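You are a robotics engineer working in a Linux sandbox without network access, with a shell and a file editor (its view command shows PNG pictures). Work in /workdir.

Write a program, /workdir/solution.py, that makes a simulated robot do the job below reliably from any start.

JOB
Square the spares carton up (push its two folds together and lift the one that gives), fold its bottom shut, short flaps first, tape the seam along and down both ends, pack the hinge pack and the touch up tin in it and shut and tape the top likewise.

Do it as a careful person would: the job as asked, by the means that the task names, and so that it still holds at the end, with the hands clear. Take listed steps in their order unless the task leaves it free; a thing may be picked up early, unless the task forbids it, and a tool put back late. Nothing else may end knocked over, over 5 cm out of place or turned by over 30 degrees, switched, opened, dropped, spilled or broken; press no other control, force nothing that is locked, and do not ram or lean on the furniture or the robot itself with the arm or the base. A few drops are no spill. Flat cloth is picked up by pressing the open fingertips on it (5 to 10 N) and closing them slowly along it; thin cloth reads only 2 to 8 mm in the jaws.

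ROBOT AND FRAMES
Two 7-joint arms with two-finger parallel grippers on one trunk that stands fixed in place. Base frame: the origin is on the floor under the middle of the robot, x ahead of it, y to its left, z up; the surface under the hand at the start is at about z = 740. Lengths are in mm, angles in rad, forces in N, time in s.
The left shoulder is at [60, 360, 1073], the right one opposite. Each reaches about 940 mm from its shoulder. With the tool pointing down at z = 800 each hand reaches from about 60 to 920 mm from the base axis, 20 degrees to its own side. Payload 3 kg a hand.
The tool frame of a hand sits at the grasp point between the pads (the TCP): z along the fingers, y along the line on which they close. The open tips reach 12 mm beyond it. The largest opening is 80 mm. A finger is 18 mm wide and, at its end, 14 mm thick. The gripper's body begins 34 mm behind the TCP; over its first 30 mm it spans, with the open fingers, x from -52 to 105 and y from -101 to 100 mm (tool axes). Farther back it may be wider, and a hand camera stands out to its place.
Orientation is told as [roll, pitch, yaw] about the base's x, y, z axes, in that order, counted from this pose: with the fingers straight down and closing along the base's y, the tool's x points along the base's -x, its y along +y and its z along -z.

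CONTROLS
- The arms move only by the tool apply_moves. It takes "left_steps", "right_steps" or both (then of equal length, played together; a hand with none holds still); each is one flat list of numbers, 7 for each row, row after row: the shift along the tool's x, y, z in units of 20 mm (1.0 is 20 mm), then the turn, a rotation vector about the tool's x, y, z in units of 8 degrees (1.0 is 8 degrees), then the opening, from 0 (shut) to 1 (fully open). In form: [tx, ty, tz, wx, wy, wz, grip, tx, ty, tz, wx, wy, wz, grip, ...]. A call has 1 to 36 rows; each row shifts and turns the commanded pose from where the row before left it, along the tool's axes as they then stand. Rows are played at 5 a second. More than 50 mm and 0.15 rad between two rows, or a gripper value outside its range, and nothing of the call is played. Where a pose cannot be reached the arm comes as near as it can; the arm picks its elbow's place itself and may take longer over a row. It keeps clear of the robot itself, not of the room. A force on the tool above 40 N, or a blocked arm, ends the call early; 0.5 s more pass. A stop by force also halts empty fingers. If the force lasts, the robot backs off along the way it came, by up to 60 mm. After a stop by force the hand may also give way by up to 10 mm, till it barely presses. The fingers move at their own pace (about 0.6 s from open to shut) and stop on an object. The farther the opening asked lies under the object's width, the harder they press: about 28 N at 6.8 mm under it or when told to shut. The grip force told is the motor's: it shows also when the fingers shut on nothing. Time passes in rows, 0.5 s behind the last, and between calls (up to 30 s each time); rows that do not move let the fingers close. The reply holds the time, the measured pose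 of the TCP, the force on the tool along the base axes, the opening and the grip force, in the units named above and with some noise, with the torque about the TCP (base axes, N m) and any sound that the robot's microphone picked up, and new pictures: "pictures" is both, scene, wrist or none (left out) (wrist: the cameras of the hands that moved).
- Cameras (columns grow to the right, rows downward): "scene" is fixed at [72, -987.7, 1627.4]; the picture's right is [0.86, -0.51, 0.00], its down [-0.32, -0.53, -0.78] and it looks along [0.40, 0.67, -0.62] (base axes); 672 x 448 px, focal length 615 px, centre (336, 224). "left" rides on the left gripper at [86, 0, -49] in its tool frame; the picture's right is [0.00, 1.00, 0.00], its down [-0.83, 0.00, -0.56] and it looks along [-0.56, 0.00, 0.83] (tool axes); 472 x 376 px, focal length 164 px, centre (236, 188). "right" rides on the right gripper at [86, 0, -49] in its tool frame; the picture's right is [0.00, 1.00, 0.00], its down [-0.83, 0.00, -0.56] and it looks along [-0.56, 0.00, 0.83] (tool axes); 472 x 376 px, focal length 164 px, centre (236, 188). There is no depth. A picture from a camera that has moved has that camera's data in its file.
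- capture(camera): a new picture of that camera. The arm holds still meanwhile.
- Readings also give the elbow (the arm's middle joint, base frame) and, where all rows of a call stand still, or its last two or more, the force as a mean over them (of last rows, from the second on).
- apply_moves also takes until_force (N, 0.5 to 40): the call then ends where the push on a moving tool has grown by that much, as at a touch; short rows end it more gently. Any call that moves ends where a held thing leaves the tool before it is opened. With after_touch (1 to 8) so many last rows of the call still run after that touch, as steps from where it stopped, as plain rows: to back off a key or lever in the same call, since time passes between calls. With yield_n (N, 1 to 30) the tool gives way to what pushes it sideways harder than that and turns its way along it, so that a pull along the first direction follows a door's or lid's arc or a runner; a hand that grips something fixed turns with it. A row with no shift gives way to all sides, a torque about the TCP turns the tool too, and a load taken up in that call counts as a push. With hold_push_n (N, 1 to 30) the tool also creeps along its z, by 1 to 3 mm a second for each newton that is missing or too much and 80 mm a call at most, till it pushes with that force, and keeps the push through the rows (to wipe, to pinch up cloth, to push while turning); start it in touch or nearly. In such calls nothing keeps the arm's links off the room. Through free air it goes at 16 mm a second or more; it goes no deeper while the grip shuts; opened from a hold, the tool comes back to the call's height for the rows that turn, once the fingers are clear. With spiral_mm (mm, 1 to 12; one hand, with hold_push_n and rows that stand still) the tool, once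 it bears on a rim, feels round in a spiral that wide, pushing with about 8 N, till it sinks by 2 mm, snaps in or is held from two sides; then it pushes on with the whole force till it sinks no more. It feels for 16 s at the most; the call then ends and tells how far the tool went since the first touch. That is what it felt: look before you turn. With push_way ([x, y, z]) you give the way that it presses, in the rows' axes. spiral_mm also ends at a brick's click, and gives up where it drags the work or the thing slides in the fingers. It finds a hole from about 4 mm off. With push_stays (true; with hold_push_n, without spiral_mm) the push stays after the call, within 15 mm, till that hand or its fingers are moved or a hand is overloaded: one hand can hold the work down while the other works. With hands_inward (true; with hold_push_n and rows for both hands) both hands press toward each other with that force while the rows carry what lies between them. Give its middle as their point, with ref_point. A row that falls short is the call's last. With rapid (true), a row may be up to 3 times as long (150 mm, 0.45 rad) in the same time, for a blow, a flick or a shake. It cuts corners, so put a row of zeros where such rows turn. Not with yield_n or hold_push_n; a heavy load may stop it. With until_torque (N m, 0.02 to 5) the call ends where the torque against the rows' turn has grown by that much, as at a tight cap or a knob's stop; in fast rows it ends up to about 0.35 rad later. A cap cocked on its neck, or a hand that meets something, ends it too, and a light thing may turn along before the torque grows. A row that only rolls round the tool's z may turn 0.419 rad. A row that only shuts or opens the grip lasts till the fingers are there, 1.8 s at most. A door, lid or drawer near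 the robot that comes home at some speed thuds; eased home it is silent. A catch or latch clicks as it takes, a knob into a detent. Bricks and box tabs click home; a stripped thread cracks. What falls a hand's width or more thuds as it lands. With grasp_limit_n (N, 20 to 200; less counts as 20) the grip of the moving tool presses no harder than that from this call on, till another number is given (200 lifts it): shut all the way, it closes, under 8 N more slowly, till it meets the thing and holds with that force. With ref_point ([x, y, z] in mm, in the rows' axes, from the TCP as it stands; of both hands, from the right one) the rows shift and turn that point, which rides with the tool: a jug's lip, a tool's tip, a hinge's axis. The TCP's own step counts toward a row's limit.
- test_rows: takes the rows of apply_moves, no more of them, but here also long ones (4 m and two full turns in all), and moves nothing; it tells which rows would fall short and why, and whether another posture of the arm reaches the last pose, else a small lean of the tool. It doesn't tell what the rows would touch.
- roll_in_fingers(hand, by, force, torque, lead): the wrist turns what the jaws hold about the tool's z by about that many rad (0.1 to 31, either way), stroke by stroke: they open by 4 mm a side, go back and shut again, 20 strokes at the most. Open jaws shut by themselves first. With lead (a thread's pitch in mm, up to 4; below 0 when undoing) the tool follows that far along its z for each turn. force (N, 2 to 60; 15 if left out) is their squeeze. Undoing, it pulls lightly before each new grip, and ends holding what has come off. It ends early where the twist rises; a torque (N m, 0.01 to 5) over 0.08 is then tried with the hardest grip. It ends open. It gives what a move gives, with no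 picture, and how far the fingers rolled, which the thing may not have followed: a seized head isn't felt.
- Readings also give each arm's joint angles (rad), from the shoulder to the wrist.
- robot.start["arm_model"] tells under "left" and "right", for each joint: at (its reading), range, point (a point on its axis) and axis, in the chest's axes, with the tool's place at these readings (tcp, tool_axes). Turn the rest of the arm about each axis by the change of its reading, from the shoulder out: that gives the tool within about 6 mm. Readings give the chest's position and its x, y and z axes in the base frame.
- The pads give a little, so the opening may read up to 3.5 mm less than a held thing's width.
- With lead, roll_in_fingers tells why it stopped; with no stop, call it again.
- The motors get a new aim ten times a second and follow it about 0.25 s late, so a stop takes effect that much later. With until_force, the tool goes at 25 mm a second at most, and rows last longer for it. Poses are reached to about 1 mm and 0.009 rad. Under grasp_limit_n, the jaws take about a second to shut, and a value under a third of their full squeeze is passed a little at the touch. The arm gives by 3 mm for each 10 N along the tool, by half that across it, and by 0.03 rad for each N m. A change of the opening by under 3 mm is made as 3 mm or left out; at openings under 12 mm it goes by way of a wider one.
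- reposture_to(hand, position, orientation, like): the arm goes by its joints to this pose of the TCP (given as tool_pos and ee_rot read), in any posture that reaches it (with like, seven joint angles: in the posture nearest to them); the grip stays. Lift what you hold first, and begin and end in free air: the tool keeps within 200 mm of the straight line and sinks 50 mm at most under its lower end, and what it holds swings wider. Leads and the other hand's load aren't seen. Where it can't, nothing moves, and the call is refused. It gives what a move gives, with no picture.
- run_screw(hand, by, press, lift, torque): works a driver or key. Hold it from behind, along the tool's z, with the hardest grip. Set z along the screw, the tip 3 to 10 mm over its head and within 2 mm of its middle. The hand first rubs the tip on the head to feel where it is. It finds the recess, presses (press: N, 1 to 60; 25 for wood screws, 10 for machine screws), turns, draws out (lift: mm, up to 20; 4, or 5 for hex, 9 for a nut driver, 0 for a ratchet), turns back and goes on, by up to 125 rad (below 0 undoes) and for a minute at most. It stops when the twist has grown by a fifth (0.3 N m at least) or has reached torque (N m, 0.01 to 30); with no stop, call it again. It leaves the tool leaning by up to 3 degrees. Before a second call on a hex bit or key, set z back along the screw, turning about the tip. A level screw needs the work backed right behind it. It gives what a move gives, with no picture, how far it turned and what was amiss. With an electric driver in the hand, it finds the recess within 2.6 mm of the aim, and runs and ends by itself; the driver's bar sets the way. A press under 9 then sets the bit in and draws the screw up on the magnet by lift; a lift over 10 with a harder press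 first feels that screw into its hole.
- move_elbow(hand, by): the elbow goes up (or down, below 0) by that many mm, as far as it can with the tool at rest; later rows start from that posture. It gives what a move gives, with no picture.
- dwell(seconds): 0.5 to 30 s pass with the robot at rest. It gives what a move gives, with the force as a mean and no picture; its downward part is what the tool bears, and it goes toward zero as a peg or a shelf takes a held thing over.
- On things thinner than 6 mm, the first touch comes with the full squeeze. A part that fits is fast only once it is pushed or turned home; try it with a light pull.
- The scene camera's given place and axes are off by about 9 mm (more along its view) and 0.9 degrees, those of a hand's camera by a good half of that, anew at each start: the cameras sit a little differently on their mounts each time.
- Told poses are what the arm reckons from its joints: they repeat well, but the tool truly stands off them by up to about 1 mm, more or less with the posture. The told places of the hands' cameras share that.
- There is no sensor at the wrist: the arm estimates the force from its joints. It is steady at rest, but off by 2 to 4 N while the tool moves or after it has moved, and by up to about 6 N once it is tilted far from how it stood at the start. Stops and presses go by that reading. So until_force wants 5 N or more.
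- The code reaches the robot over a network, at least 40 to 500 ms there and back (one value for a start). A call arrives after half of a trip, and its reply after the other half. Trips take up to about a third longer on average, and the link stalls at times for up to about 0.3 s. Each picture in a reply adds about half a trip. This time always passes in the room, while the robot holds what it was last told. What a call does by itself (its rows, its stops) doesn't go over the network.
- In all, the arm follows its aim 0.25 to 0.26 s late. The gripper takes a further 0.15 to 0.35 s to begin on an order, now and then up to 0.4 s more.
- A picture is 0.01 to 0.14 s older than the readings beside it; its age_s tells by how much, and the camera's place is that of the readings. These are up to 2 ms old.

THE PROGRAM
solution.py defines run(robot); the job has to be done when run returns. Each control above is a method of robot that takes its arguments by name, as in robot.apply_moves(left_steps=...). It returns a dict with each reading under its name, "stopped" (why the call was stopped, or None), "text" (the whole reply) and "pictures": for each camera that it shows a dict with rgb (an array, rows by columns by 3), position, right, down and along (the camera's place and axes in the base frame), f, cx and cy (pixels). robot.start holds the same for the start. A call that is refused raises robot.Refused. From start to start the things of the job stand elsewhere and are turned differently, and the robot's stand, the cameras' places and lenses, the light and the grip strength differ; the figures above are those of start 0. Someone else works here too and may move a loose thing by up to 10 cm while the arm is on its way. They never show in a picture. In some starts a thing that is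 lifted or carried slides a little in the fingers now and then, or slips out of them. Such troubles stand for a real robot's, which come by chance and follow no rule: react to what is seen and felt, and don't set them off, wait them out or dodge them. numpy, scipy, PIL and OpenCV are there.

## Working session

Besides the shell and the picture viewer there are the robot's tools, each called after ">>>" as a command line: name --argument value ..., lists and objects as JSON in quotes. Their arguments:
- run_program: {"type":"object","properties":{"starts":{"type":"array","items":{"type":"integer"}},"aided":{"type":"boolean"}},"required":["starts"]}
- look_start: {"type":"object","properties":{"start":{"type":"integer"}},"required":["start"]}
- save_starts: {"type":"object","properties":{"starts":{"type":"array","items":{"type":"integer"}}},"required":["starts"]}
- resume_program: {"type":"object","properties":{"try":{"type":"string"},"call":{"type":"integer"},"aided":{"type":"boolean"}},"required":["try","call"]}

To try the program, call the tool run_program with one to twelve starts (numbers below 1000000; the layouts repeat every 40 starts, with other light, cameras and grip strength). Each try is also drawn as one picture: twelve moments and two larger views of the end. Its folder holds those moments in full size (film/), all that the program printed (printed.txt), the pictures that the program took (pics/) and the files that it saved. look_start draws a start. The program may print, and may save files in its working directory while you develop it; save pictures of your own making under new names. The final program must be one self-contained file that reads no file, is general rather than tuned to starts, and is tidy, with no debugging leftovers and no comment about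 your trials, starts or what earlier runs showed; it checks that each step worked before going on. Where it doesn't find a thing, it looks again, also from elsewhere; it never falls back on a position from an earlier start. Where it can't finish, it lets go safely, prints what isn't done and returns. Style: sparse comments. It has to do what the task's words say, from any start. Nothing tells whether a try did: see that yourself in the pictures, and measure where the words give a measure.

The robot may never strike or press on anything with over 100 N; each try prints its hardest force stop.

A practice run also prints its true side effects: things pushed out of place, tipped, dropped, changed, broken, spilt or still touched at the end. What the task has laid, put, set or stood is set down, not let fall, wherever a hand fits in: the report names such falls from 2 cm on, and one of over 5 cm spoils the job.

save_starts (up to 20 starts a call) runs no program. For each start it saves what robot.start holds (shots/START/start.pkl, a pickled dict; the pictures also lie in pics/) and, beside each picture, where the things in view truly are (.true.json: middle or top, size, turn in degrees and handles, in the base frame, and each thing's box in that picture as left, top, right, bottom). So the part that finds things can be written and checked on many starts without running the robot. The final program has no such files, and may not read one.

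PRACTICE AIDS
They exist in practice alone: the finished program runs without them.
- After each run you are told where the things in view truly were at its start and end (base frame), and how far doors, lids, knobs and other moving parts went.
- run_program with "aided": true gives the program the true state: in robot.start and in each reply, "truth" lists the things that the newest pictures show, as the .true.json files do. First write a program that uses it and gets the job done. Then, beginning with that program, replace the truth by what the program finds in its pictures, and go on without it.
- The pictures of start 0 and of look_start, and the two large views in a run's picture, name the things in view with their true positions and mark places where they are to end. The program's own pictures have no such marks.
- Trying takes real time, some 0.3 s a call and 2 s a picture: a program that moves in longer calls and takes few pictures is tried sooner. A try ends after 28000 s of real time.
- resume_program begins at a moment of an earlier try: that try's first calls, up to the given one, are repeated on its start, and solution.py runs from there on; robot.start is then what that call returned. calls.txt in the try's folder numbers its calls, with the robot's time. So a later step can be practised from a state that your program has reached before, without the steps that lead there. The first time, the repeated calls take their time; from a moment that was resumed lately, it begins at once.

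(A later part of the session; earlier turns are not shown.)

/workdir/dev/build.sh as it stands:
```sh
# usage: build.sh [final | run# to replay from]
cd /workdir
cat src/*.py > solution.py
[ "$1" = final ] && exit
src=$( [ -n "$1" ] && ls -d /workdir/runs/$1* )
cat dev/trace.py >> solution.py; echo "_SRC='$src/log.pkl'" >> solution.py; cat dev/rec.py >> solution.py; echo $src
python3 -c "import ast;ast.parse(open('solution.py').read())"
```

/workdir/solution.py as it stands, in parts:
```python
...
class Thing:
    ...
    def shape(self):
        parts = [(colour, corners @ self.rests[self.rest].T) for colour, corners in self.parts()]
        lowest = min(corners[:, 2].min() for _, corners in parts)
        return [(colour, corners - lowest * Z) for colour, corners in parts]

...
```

>>> run_program --starts '[196,197,198,199]'

```text
start 196: the program ran to its end; ended at 407 s after 156 calls; force stops 0; side effects: none; picture: runs/071_start196/film.png
truly, at the start (base frame, mm): spares carton middle [650.0, 40.0, 742.0], turned -90.0 degrees; hinge pack middle [604.0, 305.0, 760.0], turned -20.0 degrees; spares carton inside top [608.0, 40.0, 813.0], turned -90.0 degrees; touch up tin middle [780.0, 295.0, 769.0], turned -169.0 degrees; spares carton back bottom flap middle [566.0, -100.0, 751.0], turned to 0.0 degrees (shut 90.0, open 0.0); spares carton back wall middle [650.0, -100.0, 751.0], turned to 178.0 degrees (shut 90.0, open 0.0); spares carton back top flap middle [734.0, -100.0, 751.0], turned to 0.0 degrees (shut 90.0, open 0.0); spares carton front bottom flap middle [566.0, 40.0, 742.0], turned to 0.0 degrees (shut 90.0, open 0.0); spares carton left bottom flap middle [570.0, 70.0, 748.0], turned to 0.0 degrees (shut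 90.0, open 0.0); circuit breaker middle [635.0, 525.0, 778.0], turned -90.0 degrees; spares carton left wall middle [650.0, 70.0, 748.0], turned to 2.0 degrees (shut 90.0, open 0.0); blue tape gun middle [659.0, -346.0, 769.0], turned 10.0 degrees; spares carton front top flap middle [734.0, 40.0, 742.0], turned to 0.0 degrees (shut 90.0, open 0.0); circuit breaker middle [635.0, 575.0, 778.0], turned -90.0 degrees; spares carton left top flap middle [730.0, 70.0, 748.0], turned to 0.0 degrees (shut 90.0, open 0.0); circuit breaker middle [765.0, 540.0, 778.0], turned -90.0 degrees
truly, at the end (base frame, mm): spares carton middle [537.0, -88.0, 859.0], turned -15.0 degrees; hinge pack middle [541.0, 341.0, 760.0], turned 0.0 degrees; spares carton inside top [555.0, -19.0, 901.0], turned -15.0 degrees; touch up tin middle [780.0, 295.0, 769.0], turned -169.0 degrees; spares carton front bottom flap middle [546.0, -54.0, 907.0], turned to 90.3 degrees (shut 90.0, open 0.0); spares carton back bottom flap middle [565.0, 16.0, 907.0], turned to 90.3 degrees (shut 90.0, open 0.0); spares carton right bottom flap middle [619.0, -36.0, 903.0], turned to 90.0 degrees (shut 90.0, open 0.0); spares carton left bottom flap middle [492.0, -2.0, 903.0], turned to 90.0 degrees (shut 90.0, open 0.0); spares carton back wall middle [575.0, 50.0, 859.0], turned to 90.2 degrees (shut 90.0, open 0.0); spares carton right wall middle [654.0, -45.0, 859.0], turned to 89.8 degrees (shut 90.0, open 0.0); spares carton left wall middle [457.0, 8.0, 859.0], turned to 89.8 degrees (shut 90.0, open 0.0); spares carton front top flap middle [537.0, -88.0, 775.0], turned to 0.5 degrees (shut 90.0, open 0.0); spares carton back top flap middle [575.0, 50.0, 775.0], turned to 0.0 degrees (shut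 90.0, open 0.0); spares carton left top flap middle [457.0, 8.0, 779.0], turned to 0.0 degrees (shut 90.0, open 0.0); blue tape gun middle [812.0, -1.0, 769.0], turned 131.0 degrees
truly, parts that move: spares carton back bottom flap turns from 90 (shut) to 0 (open) degrees: 0 at the start, 0 to 90.3 on the way, 90.3 at the end; spares carton back wall turns from 90 (shut) to 0 (open) degrees: 178 at the start, 78.1 to 178 on the way, 90.2 at the end; spares carton back top flap turns from 90 (shut) to 0 (open) degrees: 0 at the start, -3.3 to 3.3 on the way, 0 at the end; spares carton front bottom flap turns from 90 (shut) to 0 (open) degrees: 0 at the start, 0 to 90.3 on the way, 90.3 at the end; spares carton left bottom flap turns from 90 (shut) to 0 (open) degrees: 0 at the start, 0 to 93.5 on the way, 90 at the end; spares carton left wall turns from 90 (shut) to 0 (open) degrees: 2 at the start, 2 to 101.9 on the way, 89.8 at the end; spares carton front top flap turns from 90 (shut) to 0 (open) degrees: 0 at the start, -2.9 to 4.7 on the way, 0.5 at the end; spares carton left top flap turns from 90 (shut) to 0 (open) degrees: 0 at the start, 0 to 0 on the way, 0 at the end
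Could not tape: the hand is empty.
Could not retrieve gun: a pose is out of reach.
Could not retrieve gun: a pose is out of reach.
Could not retrieve gun: a pose is out of reach.
Could not retrieve gun: a pose is out of reach.
Could not retrieve gun: a pose is out of reach.
Stopped, as the step 'retrieve gun' does not work. Still to do: shut and tape the bottom, pack the hinge pack, pack the touch up tin, shut and tape the top, put the tape gun back.

start 197: the program ran to its end; ended at 730 s after 286 calls; force stops 0; side effects: none; picture: runs/071_start197/film.png
truly, at the start (base frame, mm): hinge pack middle [638.0, 174.0, 760.0], turned 124.0 degrees; spares carton inside top [683.0, -5.0, 813.0], turned -80.0 degrees; touch up tin middle [835.0, 207.0, 769.0], turned -122.0 degrees; spares carton back bottom flap middle [666.0, -150.0, 751.0], turned to 0.0 degrees (shut 90.0, open 0.0); spares carton front bottom flap middle [642.0, -12.0, 742.0], turned to 0.0 degrees (shut 90.0, open 0.0); spares carton left bottom flap middle [641.0, 18.0, 748.0], turned to 0.0 degrees (shut 90.0, open 0.0); spares carton back wall middle [749.0, -136.0, 751.0], turned to 178.0 degrees (shut 90.0, open 0.0); blue tape gun middle [676.0, -363.0, 769.0], turned 21.0 degrees; spares carton left wall middle [720.0, 31.0, 748.0], turned to 2.0 degrees (shut 90.0, open 0.0); spares carton back top flap middle [831.0, -122.0, 751.0], turned to 0.0 degrees (shut 90.0, open 0.0); circuit breaker middle [635.0, 475.0, 778.0], turned -90.0 degrees; spares carton front top flap middle [808.0, 16.0, 742.0], turned to 0.0 degrees (shut 90.0, open 0.0); spares carton left top flap middle [799.0, 45.0, 748.0], turned to 0.0 degrees (shut 90.0, open 0.0); circuit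 breaker middle [635.0, 525.0, 778.0], turned -90.0 degrees; thumb screw middle [535.0, 560.0, 758.0], turned -90.0 degrees
truly, at the end (base frame, mm): spares carton middle [594.0, 45.0, 790.0], turned 0.0 degrees; spares carton back top flap middle [595.0, -63.0, 838.0], turned to 90.3 degrees (shut 90.0, open 0.0); spares carton front top flap middle [594.0, 9.0, 838.0], turned to 90.3 degrees (shut 90.0, open 0.0); spares carton left top flap middle [528.0, -27.0, 834.0], turned to 90.0 degrees (shut 90.0, open 0.0); spares carton right top flap middle [661.0, -27.0, 834.0], turned to 90.0 degrees (shut 90.0, open 0.0); spares carton back wall middle [595.0, -99.0, 790.0], turned to 90.2 degrees (shut 90.0, open 0.0); spares carton left wall middle [493.0, -27.0, 790.0], turned to 89.8 degrees (shut 90.0, open 0.0); blue tape gun middle [678.0, -369.0, 769.0], turned 22.0 degrees
truly, parts that move: spares carton back bottom flap turns from 90 (shut) to 0 (open) degrees: 0 at the start, -0.2 to 90.3 on the way, 90 at the end; spares carton front bottom flap turns from 90 (shut) to 0 (open) degrees: 0 at the start, 0 to 90.3 on the way, 90 at the end; spares carton left bottom flap turns from 90 (shut) to 0 (open) degrees: 0 at the start, 0 to 93.2 on the way, 89.7 at the end; spares carton back wall turns from 90 (shut) to 0 (open) degrees: 178 at the start, 77 to 178 on the way, 90.2 at the end; spares carton left wall turns from 90 (shut) to 0 (open) degrees: 2 at the start, 2 to 103 on the way, 89.8 at the end; spares carton back top flap turns from 90 (shut) to 0 (open) degrees: 0 at the start, -66 to 90.3 on the way, 90.3 at the end; spares carton front top flap turns from 90 (shut) to 0 (open) degrees: 0 at the start, -66.8 to 90.3 on the way, 90.3 at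 the end; spares carton left top flap turns from 90 (shut) to 0 (open) degrees: 0 at the start, -1.2 to 93.2 on the way, 90 at the end
The carton is packed, and shut and taped at both ends.

start 198: the program ran to its end; ended at 846 s after 301 calls; force stops 0; side effects: none; picture: runs/071_start198/film.png
truly, at the start (base frame, mm): spares carton middle [714.0, -89.0, 742.0], turned -69.0 degrees; hinge pack middle [592.0, 109.0, 760.0], turned 12.0 degrees; spares carton inside top [674.0, -104.0, 813.0], turned -69.0 degrees; touch up tin middle [807.0, 111.0, 769.0], turned -133.0 degrees; spares carton back bottom flap middle [684.0, -249.0, 751.0], turned to 0.0 degrees (shut 90.0, open 0.0); spares carton back wall middle [763.0, -220.0, 751.0], turned to 178.0 degrees (shut 90.0, open 0.0); blue tape gun middle [647.0, -467.0, 769.0], turned 23.0 degrees; circuit breaker middle [635.0, 375.0, 778.0], turned -90.0 degrees; spares carton front bottom flap middle [635.0, -118.0, 742.0], turned to 0.0 degrees (shut 90.0, open 0.0); spares carton left bottom flap middle [628.0, -89.0, 748.0], turned to 0.0 degrees (shut 90.0, open 0.0); thumb screw middle [535.0, 460.0, 758.0], turned -90.0 degrees; circuit breaker middle [635.0, 425.0, 778.0], turned -90.0 degrees; spares carton back top flap middle [841.0, -190.0, 751.0], turned to 0.0 degrees (shut 90.0, open 0.0); spares carton left wall middle [703.0, -61.0, 748.0], turned to 2.0 degrees (shut 90.0, open 0.0); spares carton front top flap middle [792.0, -59.0, 742.0], turned to 0.0 degrees (shut 90.0, open 0.0); fault current switch middle [635.0, 490.0, 778.0], turned -90.0 degrees
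truly, at the end (base frame, mm): spares carton middle [594.0, 45.0, 790.0], turned 1.0 degrees; spares carton back top flap middle [596.0, -63.0, 838.0], turned to 90.2 degrees (shut 90.0, open 0.0); spares carton front top flap middle [594.0, 9.0, 838.0], turned to 90.3 degrees (shut 90.0, open 0.0); spares carton left top flap middle [529.0, -28.0, 834.0], turned to 89.9 degrees (shut 90.0, open 0.0); spares carton right top flap middle [661.0, -26.0, 834.0], turned to 89.9 degrees (shut 90.0, open 0.0); spares carton back wall middle [597.0, -99.0, 790.0], turned to 90.3 degrees (shut 90.0, open 0.0); spares carton left wall middle [493.0, -29.0, 790.0], turned to 89.7 degrees (shut 90.0, open 0.0); circuit breaker middle [635.0, 375.0, 778.0], turned -90.0 degrees; blue tape gun middle [648.0, -470.0, 769.0], turned 23.0 degrees; circuit breaker middle [635.0, 425.0, 778.0], turned -90.0 degrees; circuit breaker middle [765.0, 390.0, 778.0], turned -90.0 degrees; thumb screw middle [535.0, 460.0, 758.0], turned -90.0 degrees
truly, parts that move: spares carton back bottom flap turns from 90 (shut) to 0 (open) degrees: 0 at the start, -0.1 to 90.2 on the way, 90 at the end; spares carton back wall turns from 90 (shut) to 0 (open) degrees: 178 at the start, 80.1 to 178 on the way, 90.3 at the end; spares carton front bottom flap turns from 90 (shut) to 0 (open) degrees: 0 at the start, 0 to 90 on the way, 90 at the end; spares carton left bottom flap turns from 90 (shut) to 0 (open) degrees: 0 at the start, 0 to 93.8 on the way, 89.7 at the end; spares carton back top flap turns from 90 (shut) to 0 (open) degrees: 0 at the start, -66.2 to 90.3 on the way, 90.2 at the end; spares carton left wall turns from 90 (shut) to 0 (open) degrees: 2 at the start, 2 to 99.9 on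 the way, 89.7 at the end; spares carton front top flap turns from 90 (shut) to 0 (open) degrees: 0 at the start, -67.7 to 90.3 on the way, 90.3 at the end; spares carton left top flap turns from 90 (shut) to 0 (open) degrees: 0 at the start, -1.5 to 93.9 on the way, 89.9 at the end
The carton is packed, and shut and taped at both ends.

start 199: the program ran to its end; ended at 775 s after 302 calls; force stops 0; side effects: none; picture: runs/071_start199/film.png
truly, at the start (base frame, mm): spares carton middle [704.0, -148.0, 742.0], turned -101.0 degrees; hinge pack middle [735.0, 200.0, 760.0], turned -98.0 degrees; spares carton inside top [663.0, -140.0, 813.0], turned -101.0 degrees; touch up tin middle [783.0, 62.0, 769.0], turned -7.0 degrees; circuit breaker middle [635.0, 375.0, 778.0], turned -90.0 degrees; circuit breaker middle [765.0, 390.0, 778.0], turned -90.0 degrees; spares carton back bottom flap middle [595.0, -269.0, 751.0], turned to 0.0 degrees (shut 90.0, open 0.0); circuit breaker middle [635.0, 425.0, 778.0], turned -90.0 degrees; spares carton right bottom flap middle [593.0, -299.0, 744.0], turned to -0.0 degrees (shut 90.0, open 0.0); spares carton left bottom flap middle [632.0, -103.0, 748.0], turned to 0.0 degrees (shut 90.0, open 0.0); circuit breaker middle [765.0, 440.0, 778.0], turned -90.0 degrees; spares carton back wall middle [677.0, -285.0, 751.0], turned to 178.0 degrees (shut 90.0, open 0.0); spares carton left wall middle [710.0, -118.0, 748.0], turned to 2.0 degrees (shut 90.0, open 0.0); spares carton front bottom flap middle [622.0, -132.0, 742.0], turned to 0.0 degrees (shut 90.0, open 0.0); spares carton right wall middle [671.0, -315.0, 744.0], turned to 2.0 degrees (shut 90.0, open 0.0); thumb screw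 middle [535.0, 460.0, 758.0], turned -90.0 degrees
truly, at the end (base frame, mm): spares carton middle [595.0, 43.0, 790.0], turned 0.0 degrees; spares carton back top flap middle [596.0, -65.0, 838.0], turned to 90.3 degrees (shut 90.0, open 0.0); spares carton front top flap middle [595.0, 7.0, 838.0], turned to 90.3 degrees (shut 90.0, open 0.0); spares carton left top flap middle [530.0, -29.0, 834.0], turned to 89.9 degrees (shut 90.0, open 0.0); spares carton right top flap middle [662.0, -28.0, 834.0], turned to 89.9 degrees (shut 90.0, open 0.0); spares carton back wall middle [596.0, -101.0, 790.0], turned to 90.2 degrees (shut 90.0, open 0.0); spares carton left wall middle [494.0, -30.0, 790.0], turned to 89.8 degrees (shut 90.0, open 0.0); spares carton right wall middle [698.0, -28.0, 790.0], turned to 89.8 degrees (shut 90.0, open 0.0); circuit breaker middle [635.0, 375.0, 778.0], turned -90.0 degrees; circuit breaker middle [635.0, 425.0, 778.0], turned -90.0 degrees; circuit breaker middle [765.0, 390.0, 778.0], turned -90.0 degrees; spares carton leaflet middle [994.0, -63.0, 873.0], turned -97.0 degrees
truly, parts that move: spares carton back bottom flap turns from 90 (shut) to 0 (open) degrees: 0 at the start, 0 to 90.3 on the way, 90 at the end; spares carton right bottom flap turns from 90 (shut) to 0 (open) degrees: -0 at the start, -0 to 94.1 on the way, 89.7 at the end; spares carton left bottom flap turns from 90 (shut) to 0 (open) degrees: 0 at the start, 0 to 93.5 on the way, 89.7 at the end; spares carton back wall turns from 90 (shut) to 0 (open) degrees: 178 at the start, 75.4 to 178 on the way, 90.2 at the end; spares carton left wall turns from 90 (shut) to 0 (open) degrees: 2 at the start, 2 to 104.6 on the way, 89.8 at the end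; spares carton front bottom flap turns from 90 (shut) to 0 (open) degrees: 0 at the start, 0 to 90.1 on the way, 90 at the end; spares carton right wall turns from 90 (shut) to 0 (open) degrees: 2 at the start, 2 to 104.6 on the way, 89.8 at the end; spares carton back top flap turns from 90 (shut) to 0 (open) degrees: 0 at the start, -67 to 90.3 on the way, 90.3 at the end
The carton is packed, and shut and taped at both ends.
```

```bash
cd /workdir; tail -22 runs/070_start187/calls.txt | tr '\n' ';'; echo; ls runs/070_start187/pics | grep png | tail -22 | tr '\n' ' '; echo; sed -n 80,156p runs/071_start196/calls.txt | sed 's/ s apply_moves//' | tr '\n' ';'; ls runs/071_start196/pics | grep png | tail -36 | tr '\n' ' '; sed -n '/^class Gun/,$p' src/b_shapes.py
```

```text
90 260.1 s apply_moves;91 262.4 s apply_moves;92 265.6 s apply_moves;93 270.5 s apply_moves;94 272.8 s apply_moves;95 276.6 s apply_moves;96 279.5 s apply_moves;97 280.8 s apply_moves;98 284.8 s apply_moves;99 288.5 s apply_moves;100 290.2 s apply_moves;101 295.3 s apply_moves;102 299.5 s apply_moves;103 304.3 s apply_moves;104 307.2 s apply_moves;105 311.1 s apply_moves;106 326.1 s apply_moves;107 329.0 s apply_moves;108 333.2 s apply_moves;109 336.8 s apply_moves;110 340.3 s apply_moves;111 360.5 s apply_moves;
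093_right.png 104_left.png 104_right.png 111_left.png 111_right.png 120_left.png 120_right.png 122_right.png 123_right.png 129_left.png 138_right.png 139_right.png 140_left.png 140_right.png 142_left.png 142_right.png 143_left.png 143_right.png 144_left.png 144_right.png 145_left.png 145_right.png 
80 205.9;81 209.2;82 212.5;83 213.6;84 218.2;85 219.1;86 220.3;87 221.9;88 223.3;89 224.7;90 225.6;91 228.5;92 229.7;93 230.6;94 231.6;95 232.6;96 233.4;97 234.5;98 235.9;99 237.3;100 238.7;101 239.6;102 241.6;103 245.9;104 248.1;105 249.1;106 250.7;107 252.0;108 254.0;109 256.0;110 257.8;111 262.3;112 266.9;113 269.2;114 272.6;115 287.2;116 294.0;117 295.6;118 299.7;119 301.5;120 303.5;121 306.2;122 309.8;123 313.2;124 317.8;125 318.6;126 323.2;127 324.9;128 327.0;129 329.6;130 333.0;131 336.5;132 340.9;133 341.6;134 346.0;135 347.8;136 349.8;137 352.6;138 355.8;139 359.0;140 363.1;141 363.9;142 368.3;143 370.1;144 372.1;145 374.9;146 378.1;147 381.5;148 385.8;149 386.7;150 391.2;151 392.9;152 395.0;153 397.8;154 401.2;155 404.6;156 406.5;067_left.png 067_right.png 078_left.png 078_right.png 087_left.png 087_right.png 096_left.png 096_right.png 100_right.png 101_right.png 107_left.png 113_right.png 145_right.png 146_right.png 147_left.png 147_right.png 155_right.png 156_right.png 157_left.png 157_right.png 164_right.png 165_right.png 166_left.png 166_right.png 173_right.png 174_right.png 175_left.png 175_right.png 182_right.png 183_right.png 185_left.png 185_right.png 191_right.png 192_right.png 194_left.png 194_right.png class Gun(Thing):
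    """Own axes: x along the handle toward the nose, z from the side plate along the roll's axle."""

    HANDLE, ROLL, ROLLER, BUTT = vec(30, 0, 29), vec(130.4, 26.6, 29), vec(235, -33.5, 29), -59
    LEANS = {"base": (0, 0), "rim": (-20, -90), "poised": (25, -90), "face": (-4, -180), "belly": (-7, 90)}
    TIPPED = {"base": (0, 0), "rim": (-12, -48), "poised": (-12, -48), "face": (25, -92), "belly": (5, 48)}

    def __init__(self):
        super().__init__("tape gun", **{rest: self.attitude(0, *lean) for rest, lean in self.LEANS.items()})

    @staticmethod
    def attitude(yaw, pitch, roll):
        return rot(Z, yaw) @ rot(Y, pitch) @ rot(X, roll)

    def under(self, point):
        """The place on the table under a point given in its own axes."""
        return self.at(*(self.rests[self.rest] @ point)[:2])

    def heading(self):
        """The yaw, within the range that the right wrist can turn through."""
        return wrap(self.yaw - 45) + 45

    def parts(self):
        nose = np.r_[drum(*self.ROLLER[:2], 12, (0, 58)), block((168, 174), (60, 66), (0, 54)), block((50, 130), (-24, -16), [0])]
        hub = "blue", drum(*self.ROLL[:2], 38, (53.5, 54.5))
        plate = None, np.r_[block((53, 175), (-18, 40), [0]), drum(*self.ROLLER[:2], 12, [0])]
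        handle = block((self.BUTT, 71), (-10.8, 10.8), (15, 43))
        uppermost = [hub] if self.rest == "base" else [plate, (None, handle)]
        return [("blue", handle), *uppermost, ("orange", drum(*self.ROLL[:2], 54, (4.5, 53.5))), (None, nose)]
```

View /workdir/runs/070_start187/film.png

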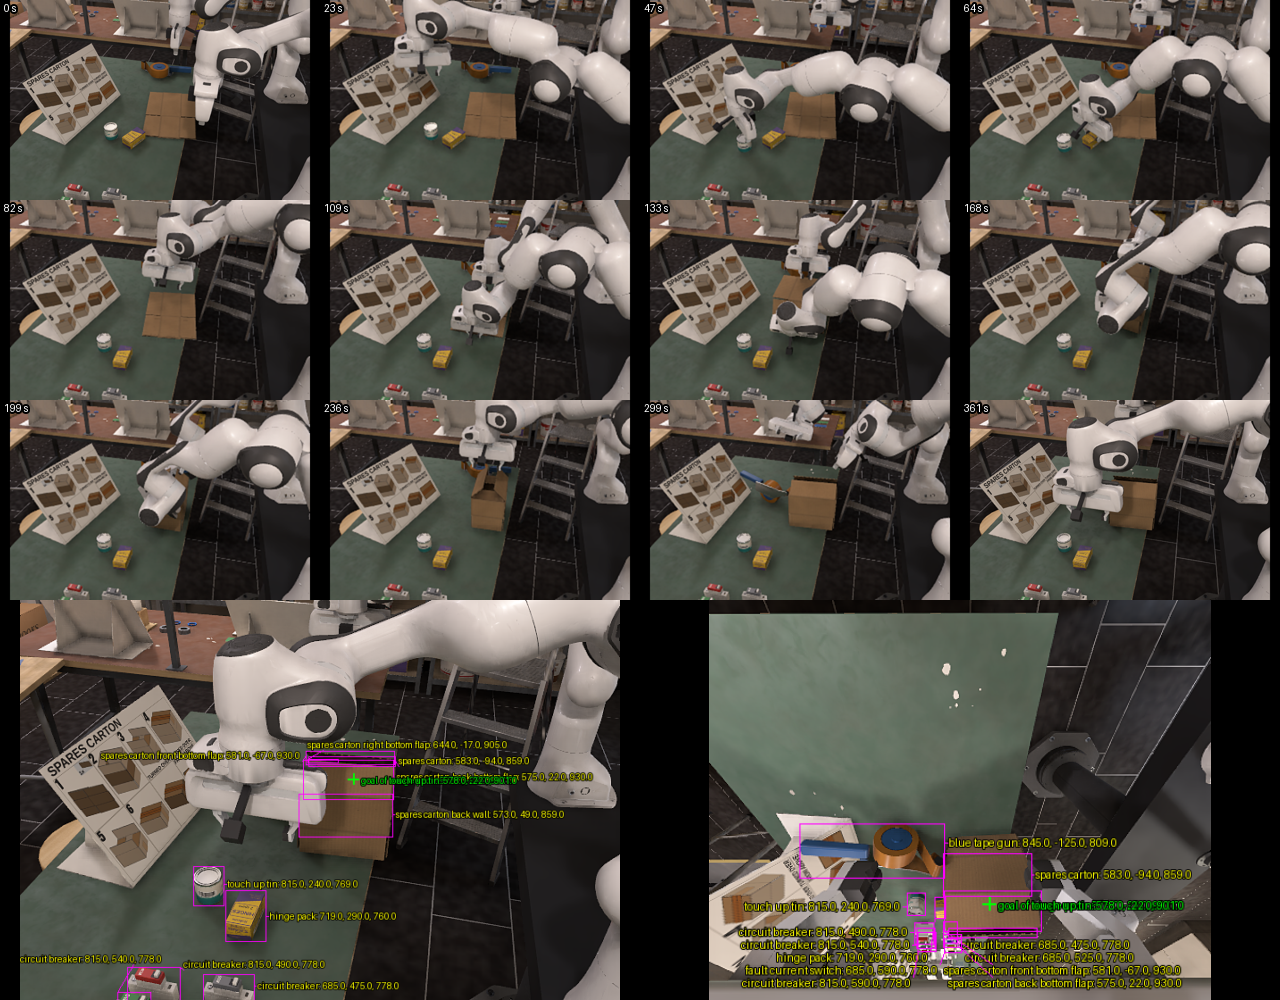

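View /workdir/runs/071_start196/film.png

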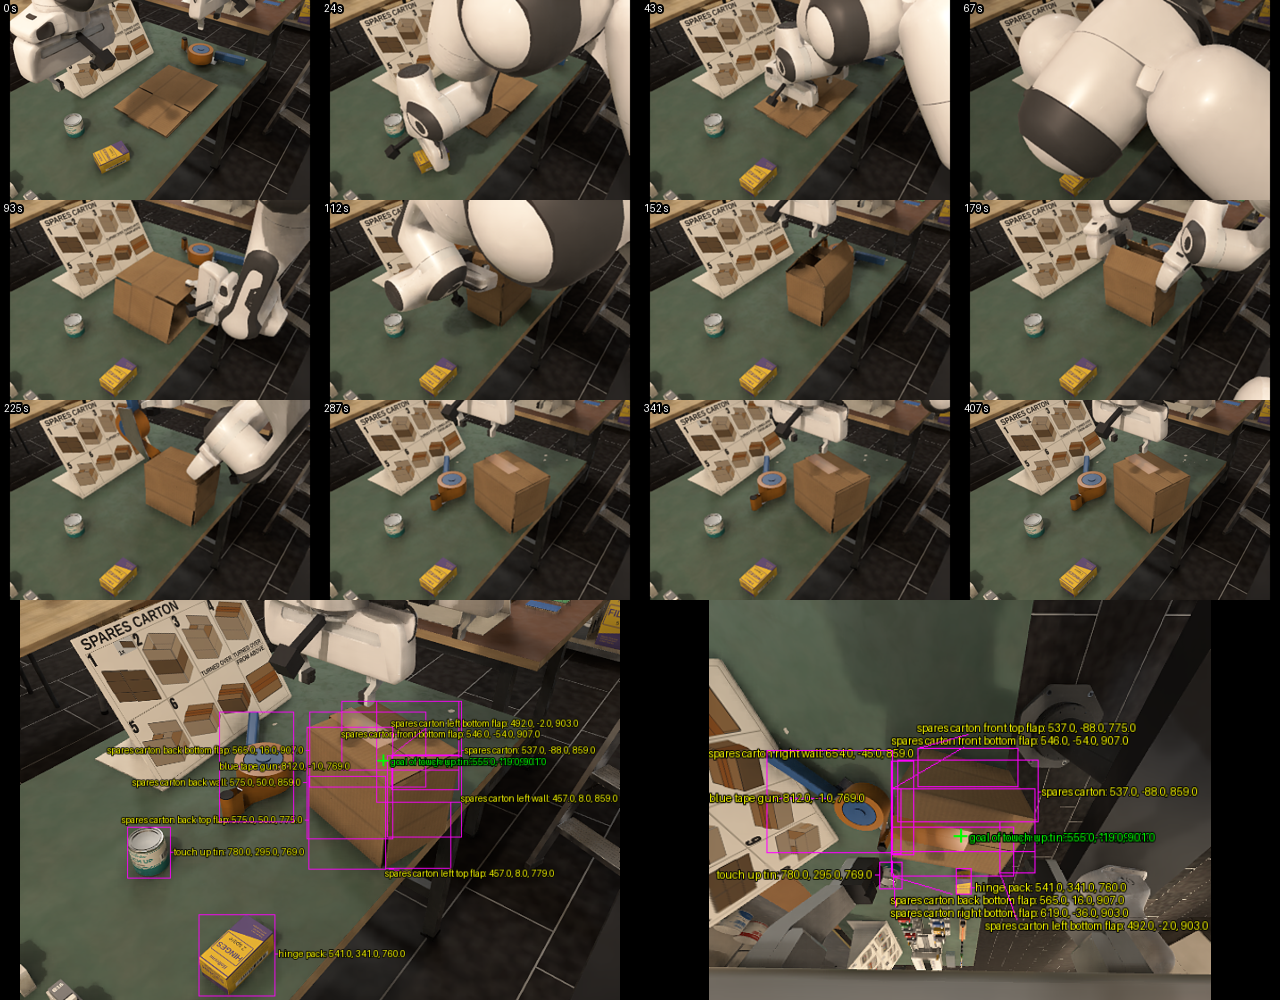

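```bash
cd /workdir; cat > dev/probe_state.py <<'E'
import numpy as np
from scipy.spatial.transform import Rotation
def run(robot):
    s=robot.start
    print([l for l in s['text'].split('\n') if not l.startswith(('clock','left_','right_','chest','left joints','right joints'))])
    for h in('left','right'): print(h,s[h+'_tool_pos'],s[h+'_wrist_force'],s[h+'_gripper_width'],s[h+'_grasp_force'])
    T={}
    for c in('scene','right'):
        r=robot.capture(camera=c); T.update({t['name']:t for t in r['truth']})
    g=T.get('blue tape gun'); p=np.array(r['right_tool_pos']); G=Rotation.from_euler('xyz',r['right_ee_rot']).as_matrix()
    if g:
        q=np.array(g['handles'][0]); c=G.T@(np.array(g['centre'])-q)
        print('in',np.round(G.T@(p-q)),'p%.0f d%.0f'%(np.degrees(np.arctan2(c[1],c[0]))-10.6,-np.degrees(np.arctan2(c[2],c[0]))))
E
cp dev/probe_state.py solution.py
```

```text
(no output)
```

>>> resume_program --try "071_start196" --call 105 --aided true

```text
start 196: the program crashed; ended at 249 s after 2 calls; force stops 0; side effects: spares carton back bottom is still touched; spares gun is still touched; picture: runs/072_start196/film.png
truly, at the start (base frame, mm): spares carton middle [650.0, 40.0, 742.0], turned -90.0 degrees; hinge pack middle [604.0, 305.0, 760.0], turned -20.0 degrees; spares carton inside top [608.0, 40.0, 813.0], turned -90.0 degrees; touch up tin middle [780.0, 295.0, 769.0], turned -169.0 degrees; spares carton back bottom flap middle [566.0, -100.0, 751.0], turned to 0.0 degrees (shut 90.0, open 0.0); spares carton back wall middle [650.0, -100.0, 751.0], turned to 178.0 degrees (shut 90.0, open 0.0); spares carton back top flap middle [734.0, -100.0, 751.0], turned to 0.0 degrees (shut 90.0, open 0.0);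 spares carton front bottom flap middle [566.0, 40.0, 742.0], turned to 0.0 degrees (shut 90.0, open 0.0); spares carton left bottom flap middle [570.0, 70.0, 748.0], turned to 0.0 degrees (shut 90.0, open 0.0); circuit breaker middle [635.0, 525.0, 778.0], turned -90.0 degrees; spares carton left wall middle [650.0, 70.0, 748.0], turned to 2.0 degrees (shut 90.0, open 0.0); blue tape gun middle [659.0, -346.0, 769.0], turned 10.0 degrees; spares carton front top flap middle [734.0, 40.0, 742.0], turned to 0.0 degrees (shut 90.0, open 0.0); circuit breaker middle [635.0, 575.0, 778.0], turned -90.0 degrees; spares carton left top flap middle [730.0, 70.0, 748.0], turned to 0.0 degrees (shut 90.0, open 0.0); circuit breaker middle [765.0, 540.0, 778.0], turned -90.0 degrees
truly, at the end (base frame, mm): spares carton middle [594.0, -97.0, 859.0], turned 0.0 degrees; hinge pack middle [541.0, 341.0, 760.0], turned 0.0 degrees; touch up tin middle [780.0, 295.0, 769.0], turned -169.0 degrees; spares carton back bottom flap middle [594.0, 11.0, 907.0], turned to 90.3 degrees (shut 90.0, open 0.0); blue tape gun middle [659.0, 0.0, 1065.0], turned -63.0 degrees; spares carton back wall middle [594.0, 46.0, 859.0], turned to 90.2 degrees (shut 90.0, open 0.0); spares carton left bottom flap middle [528.0, -26.0, 903.0], turned to 90.0 degrees (shut 90.0, open 0.0); spares carton front bottom flap middle [594.0, -62.0, 907.0], turned to 90.3 degrees (shut 90.0, open 0.0); spares carton left wall middle [492.0, -26.0, 859.0], turned to 89.8 degrees (shut 90.0, open 0.0); spares carton back top flap middle [594.0, 47.0, 775.0], turned to -0.6 degrees (shut 90.0, open 0.0); spares carton left top flap middle [492.0, -26.0, 779.0], turned to 0.0 degrees (shut 90.0, open 0.0);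 spares carton front top flap middle [594.0, -96.0, 775.0], turned to 1.4 degrees (shut 90.0, open 0.0); spares carton leaflet middle [989.0, -40.0, 873.0], turned -90.0 degrees
truly, parts that move: spares carton back bottom flap turns from 90 (shut) to 0 (open) degrees: 0 at the start, 0 to 90.3 on the way, 90.3 at the end; spares carton back wall turns from 90 (shut) to 0 (open) degrees: 178 at the start, 78.1 to 178 on the way, 90.2 at the end; spares carton back top flap turns from 90 (shut) to 0 (open) degrees: 0 at the start, -3.3 to 3.3 on the way, -0.6 at the end; spares carton front bottom flap turns from 90 (shut) to 0 (open) degrees: 0 at the start, 0 to 90.3 on the way, 90.3 at the end; spares carton left bottom flap turns from 90 (shut) to 0 (open) degrees: 0 at the start, 0 to 93.5 on the way, 90 at the end; spares carton left wall turns from 90 (shut) to 0 (open) degrees: 2 at the start, 2 to 101.9 on the way, 89.8 at the end; spares carton front top flap turns from 90 (shut) to 0 (open) degrees: 0 at the start, -2.9 to 4.7 on the way, 1.4 at the end; spares carton left top flap turns from 90 (shut) to 0 (open) degrees: 0 at the start, 0 to 0 on the way, 0 at the end
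[]
left [574.6, 31.9, 923.5] [-0.3, -2.6, 16.6] 79.6 0.2
right [640.6, -22.2, 1095.9] [1.1, 0.1, 1.5] 21.6 36.6
Traceback (most recent call last):
  File "solution.py", line 10, in run
    g=T.get('blue tape gun'); p=np.array(r['right_tool_pos']); G=Rotation.from_euler('xyz',r['right_ee_rot']).as_matrix()
                                         ~^^^^^^^^^^^^^^^^^^
KeyError: 'right_tool_pos'
```

```bash
cd /workdir && sed -i "s/np.array(r\['right_tool_pos'\])/np.array(s['right_tool_pos'])/; s/r\['right_ee_rot'\]/s['right_ee_rot']/" dev/probe_state.py && cp dev/probe_state.py solution.py; ls runs/072_start196/pics
```

```text
137_scene.json
137_scene.png
138_right.json
138_right.png
```

>>> resume_program --try "071_start196" --call 101 --aided true

```text
start 196: the program ran to its end; ended at 240 s after 2 calls; force stops 0; side effects: spares carton back bottom is still touched; spares carton front bottom is still touched; spares gun is still touched; picture: runs/073_start196/film.png
truly, at the start (base frame, mm): spares carton middle [650.0, 40.0, 742.0], turned -90.0 degrees; hinge pack middle [604.0, 305.0, 760.0], turned -20.0 degrees; spares carton inside top [608.0, 40.0, 813.0], turned -90.0 degrees; touch up tin middle [780.0, 295.0, 769.0], turned -169.0 degrees; spares carton back bottom flap middle [566.0, -100.0, 751.0], turned to 0.0 degrees (shut 90.0, open 0.0); spares carton back wall middle [650.0, -100.0, 751.0], turned to 178.0 degrees (shut 90.0, open 0.0); spares carton back top flap middle [734.0, -100.0, 751.0], turned to 0.0 degrees (shut 90.0, open 0.0); spares carton front bottom flap middle [566.0, 40.0, 742.0], turned to 0.0 degrees (shut 90.0, open 0.0); spares carton left bottom flap middle [570.0, 70.0, 748.0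], turned to 0.0 degrees (shut 90.0, open 0.0); circuit breaker middle [635.0, 525.0, 778.0], turned -90.0 degrees; spares carton left wall middle [650.0, 70.0, 748.0], turned to 2.0 degrees (shut 90.0, open 0.0); blue tape gun middle [659.0, -346.0, 769.0], turned 10.0 degrees; spares carton front top flap middle [734.0, 40.0, 742.0], turned to 0.0 degrees (shut 90.0, open 0.0); circuit breaker middle [635.0, 575.0, 778.0], turned -90.0 degrees; spares carton left top flap middle [730.0, 70.0, 748.0], turned to 0.0 degrees (shut 90.0, open 0.0); circuit breaker middle [765.0, 540.0, 778.0], turned -90.0 degrees
truly, at the end (base frame, mm): spares carton middle [595.0, -100.0, 859.0], turned 0.0 degrees; hinge pack middle [541.0, 341.0, 760.0], turned 0.0 degrees; spares carton inside top [594.0, -29.0, 901.0], turned 0.0 degrees; touch up tin middle [780.0, 295.0, 769.0], turned -169.0 degrees; spares carton left bottom flap middle [528.0, -29.0, 903.0], turned to 90.0 degrees (shut 90.0, open 0.0); blue tape gun middle [659.0, -1.0, 1070.0], turned -63.0 degrees; spares carton left wall middle [493.0, -29.0, 859.0], turned to 89.8 degrees (shut 90.0, open 0.0); spares carton back bottom flap middle [595.0, 8.0, 907.0], turned to 90.3 degrees (shut 90.0, open 0.0); spares carton front bottom flap middle [595.0, -65.0, 907.0], turned to 90.3 degrees (shut 90.0, open 0.0); spares carton back wall middle [594.0, 43.0, 859.0], turned to 90.2 degrees (shut 90.0, open 0.0); spares carton left top flap middle [493.0, -29.0, 779.0], turned to 0.0 degrees (shut 90.0, open 0.0); spares carton back top flap middle [594.0, 45.0, 775.0], turned to -3.2 degrees (shut 90.0, open 0.0); spares carton front top flap middle [595.0, -97.0, 775.0], turned to 4.7 degrees (shut 90.0, open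 0.0); spares carton leaflet middle [989.0, -40.0, 873.0], turned -90.0 degrees
truly, parts that move: spares carton back bottom flap turns from 90 (shut) to 0 (open) degrees: 0 at the start, 0 to 90.3 on the way, 90.3 at the end; spares carton back wall turns from 90 (shut) to 0 (open) degrees: 178 at the start, 78.1 to 178 on the way, 90.2 at the end; spares carton back top flap turns from 90 (shut) to 0 (open) degrees: 0 at the start, -3.3 to 3.3 on the way, -3.2 at the end; spares carton front bottom flap turns from 90 (shut) to 0 (open) degrees: 0 at the start, 0 to 90.3 on the way, 90.3 at the end; spares carton left bottom flap turns from 90 (shut) to 0 (open) degrees: 0 at the start, 0 to 93.5 on the way, 90 at the end; spares carton left wall turns from 90 (shut) to 0 (open) degrees: 2 at the start, 2 to 101.9 on the way, 89.8 at the end; spares carton front top flap turns from 90 (shut) to 0 (open) degrees: 0 at the start, -2.9 to 4.7 on the way, 4.7 at the end; spares carton left top flap turns from 90 (shut) to 0 (open) degrees: 0 at the start, 0 to 0 on the way, 0 at the end
[]
left [521.2, -23.9, 923.2] [0.5, -2.0, 16.5] 48.8 4.2
right [640.1, -22.9, 1099.8] [0.0, 0.2, -3.1] 21.6 36.6
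in [61.  1. 34.] p1 d-7
```

```bash
cd /workdir && cp keep/v068.py solution.py && python3 - <<'E'
import cv2,glob,numpy as np
rows=[]
for d in ('073_start196','072_start196'):
    ims=[cv2.imread(sorted(glob.glob(f'runs/{d}/pics/*_{c}.png'))[-1]) for c in('scene','right')]
    rows.append(np.hstack([cv2.resize(i,(i.shape[1]*376//i.shape[0],376)) for i in ims]))
cv2.imwrite('v/p.png',np.vstack(rows))
E
```

```text
(no output)
```

View /workdir/v/p.png

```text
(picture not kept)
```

```bash
cd /workdir && sh dev/build.sh
```

```text
(no output)
```

>>> run_program --starts '[196,187]' --aided true

```text
start 196: the program ran to its end; ended at 707 s after 299 calls; force stops 0; side effects: none; picture: runs/074_start196/film.png
truly, at the start (base frame, mm): spares carton middle [650.0, 40.0, 742.0], turned -90.0 degrees; hinge pack middle [604.0, 305.0, 760.0], turned -20.0 degrees; spares carton inside top [608.0, 40.0, 813.0], turned -90.0 degrees; touch up tin middle [780.0, 295.0, 769.0], turned -169.0 degrees; spares carton back bottom flap middle [566.0, -100.0, 751.0], turned to 0.0 degrees (shut 90.0, open 0.0); spares carton back wall middle [650.0, -100.0, 751.0], turned to 178.0 degrees (shut 90.0, open 0.0); spares carton back top flap middle [734.0, -100.0, 751.0], turned to 0.0 degrees (shut 90.0, open 0.0); spares carton front bottom flap middle [566.0, 40.0, 742.0], turned to 0.0 degrees (shut 90.0, open 0.0); spares carton left bottom flap middle [570.0, 70.0, 748.0], turned to 0.0 degrees (shut 90.0, open 0.0); circuit breaker middle [635.0, 525.0, 778.0], turned -90.0 degrees; spares carton left wall middle [650.0, 70.0, 748.0], turned to 2.0 degrees (shut 90.0, open 0.0); blue tape gun middle [659.0, -346.0, 769.0], turned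 10.0 degrees; spares carton front top flap middle [734.0, 40.0, 742.0], turned to 0.0 degrees (shut 90.0, open 0.0); circuit breaker middle [635.0, 575.0, 778.0], turned -90.0 degrees; spares carton left top flap middle [730.0, 70.0, 748.0], turned to 0.0 degrees (shut 90.0, open 0.0); circuit breaker middle [765.0, 540.0, 778.0], turned -90.0 degrees
truly, at the end (base frame, mm): spares carton middle [595.0, 53.0, 790.0], turned -1.0 degrees; spares carton back top flap middle [594.0, -55.0, 838.0], turned to 90.3 degrees (shut 90.0, open 0.0); spares carton front top flap middle [595.0, 17.0, 838.0], turned to 90.3 degrees (shut 90.0, open 0.0); spares carton right top flap middle [660.0, -20.0, 834.0], turned to 90.0 degrees (shut 90.0, open 0.0); spares carton left top flap middle [528.0, -18.0, 834.0], turned to 90.0 degrees (shut 90.0, open 0.0); spares carton back wall middle [593.0, -91.0, 790.0], turned to 90.2 degrees (shut 90.0, open 0.0); spares carton left wall middle [492.0, -17.0, 790.0], turned to 89.8 degrees (shut 90.0, open 0.0); blue tape gun middle [661.0, -347.0, 769.0], turned 10.0 degrees; spares carton leaflet middle [989.0, -40.0, 873.0], turned -90.0 degrees
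truly, parts that move: spares carton back bottom flap turns from 90 (shut) to 0 (open) degrees: 0 at the start, 0 to 90.3 on the way, 90 at the end; spares carton back wall turns from 90 (shut) to 0 (open) degrees: 178 at the start, 76.3 to 178 on the way, 90.2 at the end; spares carton back top flap turns from 90 (shut) to 0 (open) degrees: 0 at the start, -66.7 to 90.3 on the way, 90.3 at the end; spares carton front bottom flap turns from 90 (shut) to 0 (open) degrees: 0 at the start, 0 to 90.3 on the way, 90 at the end; spares carton left bottom flap turns from 90 (shut) to 0 (open) degrees: 0 at the start, 0 to 93.2 on the way, 89.7 at the end; spares carton left wall turns from 90 (shut) to 0 (open) degrees: 2 at the start, 2 to 103.7 on the way, 89.8 at the end; spares carton front top flap turns from 90 (shut) to 0 (open) degrees: 0 at the start, -67.5 to 90.3 on the way, 90.3 at the end; spares carton left top flap turns from 90 (shut) to 0 (open) degrees: 0 at the start, -0.8 to 93.1 on the way, 90 at the end

start 187: the program ran to its end; ended at 865 s after 312 calls; force stops 0; side effects: none; picture: runs/074_start187/film.png
truly, at the start (base frame, mm): spares carton middle [581.0, 22.0, 742.0], turned -82.0 degrees; hinge pack middle [709.0, 174.0, 760.0], turned -28.0 degrees; spares carton inside top [540.0, 16.0, 813.0], turned -82.0 degrees; touch up tin middle [813.0, 167.0, 769.0], turned 137.0 degrees; spares carton back wall middle [601.0, -116.0, 751.0], turned to 178.0 degrees (shut 90.0, open 0.0); spares carton back bottom flap middle [518.0, -128.0, 751.0], turned to 0.0 degrees (shut 90.0, open 0.0); spares carton back top flap middle [684.0, -105.0, 751.0], turned to 0.0 degrees (shut 90.0, open 0.0); spares carton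 front bottom flap middle [498.0, 11.0, 742.0], turned to 0.0 degrees (shut 90.0, open 0.0); spares carton left wall middle [577.0, 52.0, 748.0], turned to 2.0 degrees (shut 90.0, open 0.0); spares carton front top flap middle [664.0, 34.0, 742.0], turned to 0.0 degrees (shut 90.0, open 0.0); spares carton left bottom flap middle [498.0, 41.0, 748.0], turned to 0.0 degrees (shut 90.0, open 0.0); spares carton left top flap middle [656.0, 63.0, 748.0], turned to 0.0 degrees (shut 90.0, open 0.0); circuit breaker middle [685.0, 475.0, 778.0], turned -90.0 degrees; thumb screw middle [585.0, 560.0, 758.0], turned -90.0 degrees; blue tape gun middle [694.0, -421.0, 769.0], turned 7.0 degrees; circuit breaker middle [685.0, 525.0, 778.0], turned -90.0 degrees
truly, at the end (base frame, mm): spares carton middle [595.0, 46.0, 790.0], turned -1.0 degrees; spares carton back top flap middle [594.0, -62.0, 838.0], turned to 90.3 degrees (shut 90.0, open 0.0); spares carton front top flap middle [594.0, 10.0, 838.0], turned to 90.3 degrees (shut 90.0, open 0.0); spares carton left top flap middle [528.0, -25.0, 834.0], turned to 89.9 degrees (shut 90.0, open 0.0); spares carton right top flap middle [660.0, -27.0, 834.0], turned to 89.9 degrees (shut 90.0, open 0.0); spares carton back wall middle [594.0, -98.0, 790.0], turned to 90.2 degrees (shut 90.0, open 0.0); spares carton left wall middle [492.0, -25.0, 790.0], turned to 89.8 degrees (shut 90.0, open 0.0); spares carton right wall middle [696.0, -27.0, 790.0], turned to 89.8 degrees (shut 90.0, open 0.0); blue tape gun middle [694.0, -423.0, 769.0], turned 7.0 degrees
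truly, parts that move: spares carton back wall turns from 90 (shut) to 0 (open) degrees: 178 at the start, 75.8 to 178 on the way, 90.2 at the end; spares carton back bottom flap turns from 90 (shut) to 0 (open) degrees: 0 at the start, 0 to 90.3 on the way, 90 at the end; spares carton back top flap turns from 90 (shut) to 0 (open) degrees: 0 at the start, -65.5 to 90.3 on the way, 90.3 at the end; spares carton front bottom flap turns from 90 (shut) to 0 (open) degrees: 0 at the start, 0 to 90.3 on the way, 90 at the end; spares carton left wall turns from 90 (shut) to 0 (open) degrees: 2 at the start, 2 to 104.2 on the way, 89.8 at the end; spares carton front top flap turns from 90 (shut) to 0 (open) degrees: 0 at the start, -66.5 to 90.3 on the way, 90.3 at the end; spares carton left bottom flap turns from 90 (shut) to 0 (open) degrees: 0 at the start, 0 to 93.8 on the way, 89.7 at the end; spares carton left top flap turns from 90 (shut) to 0 (open) degrees: 0 at the start, -0.9 to 93.4 on the way, 89.9 at the end
```

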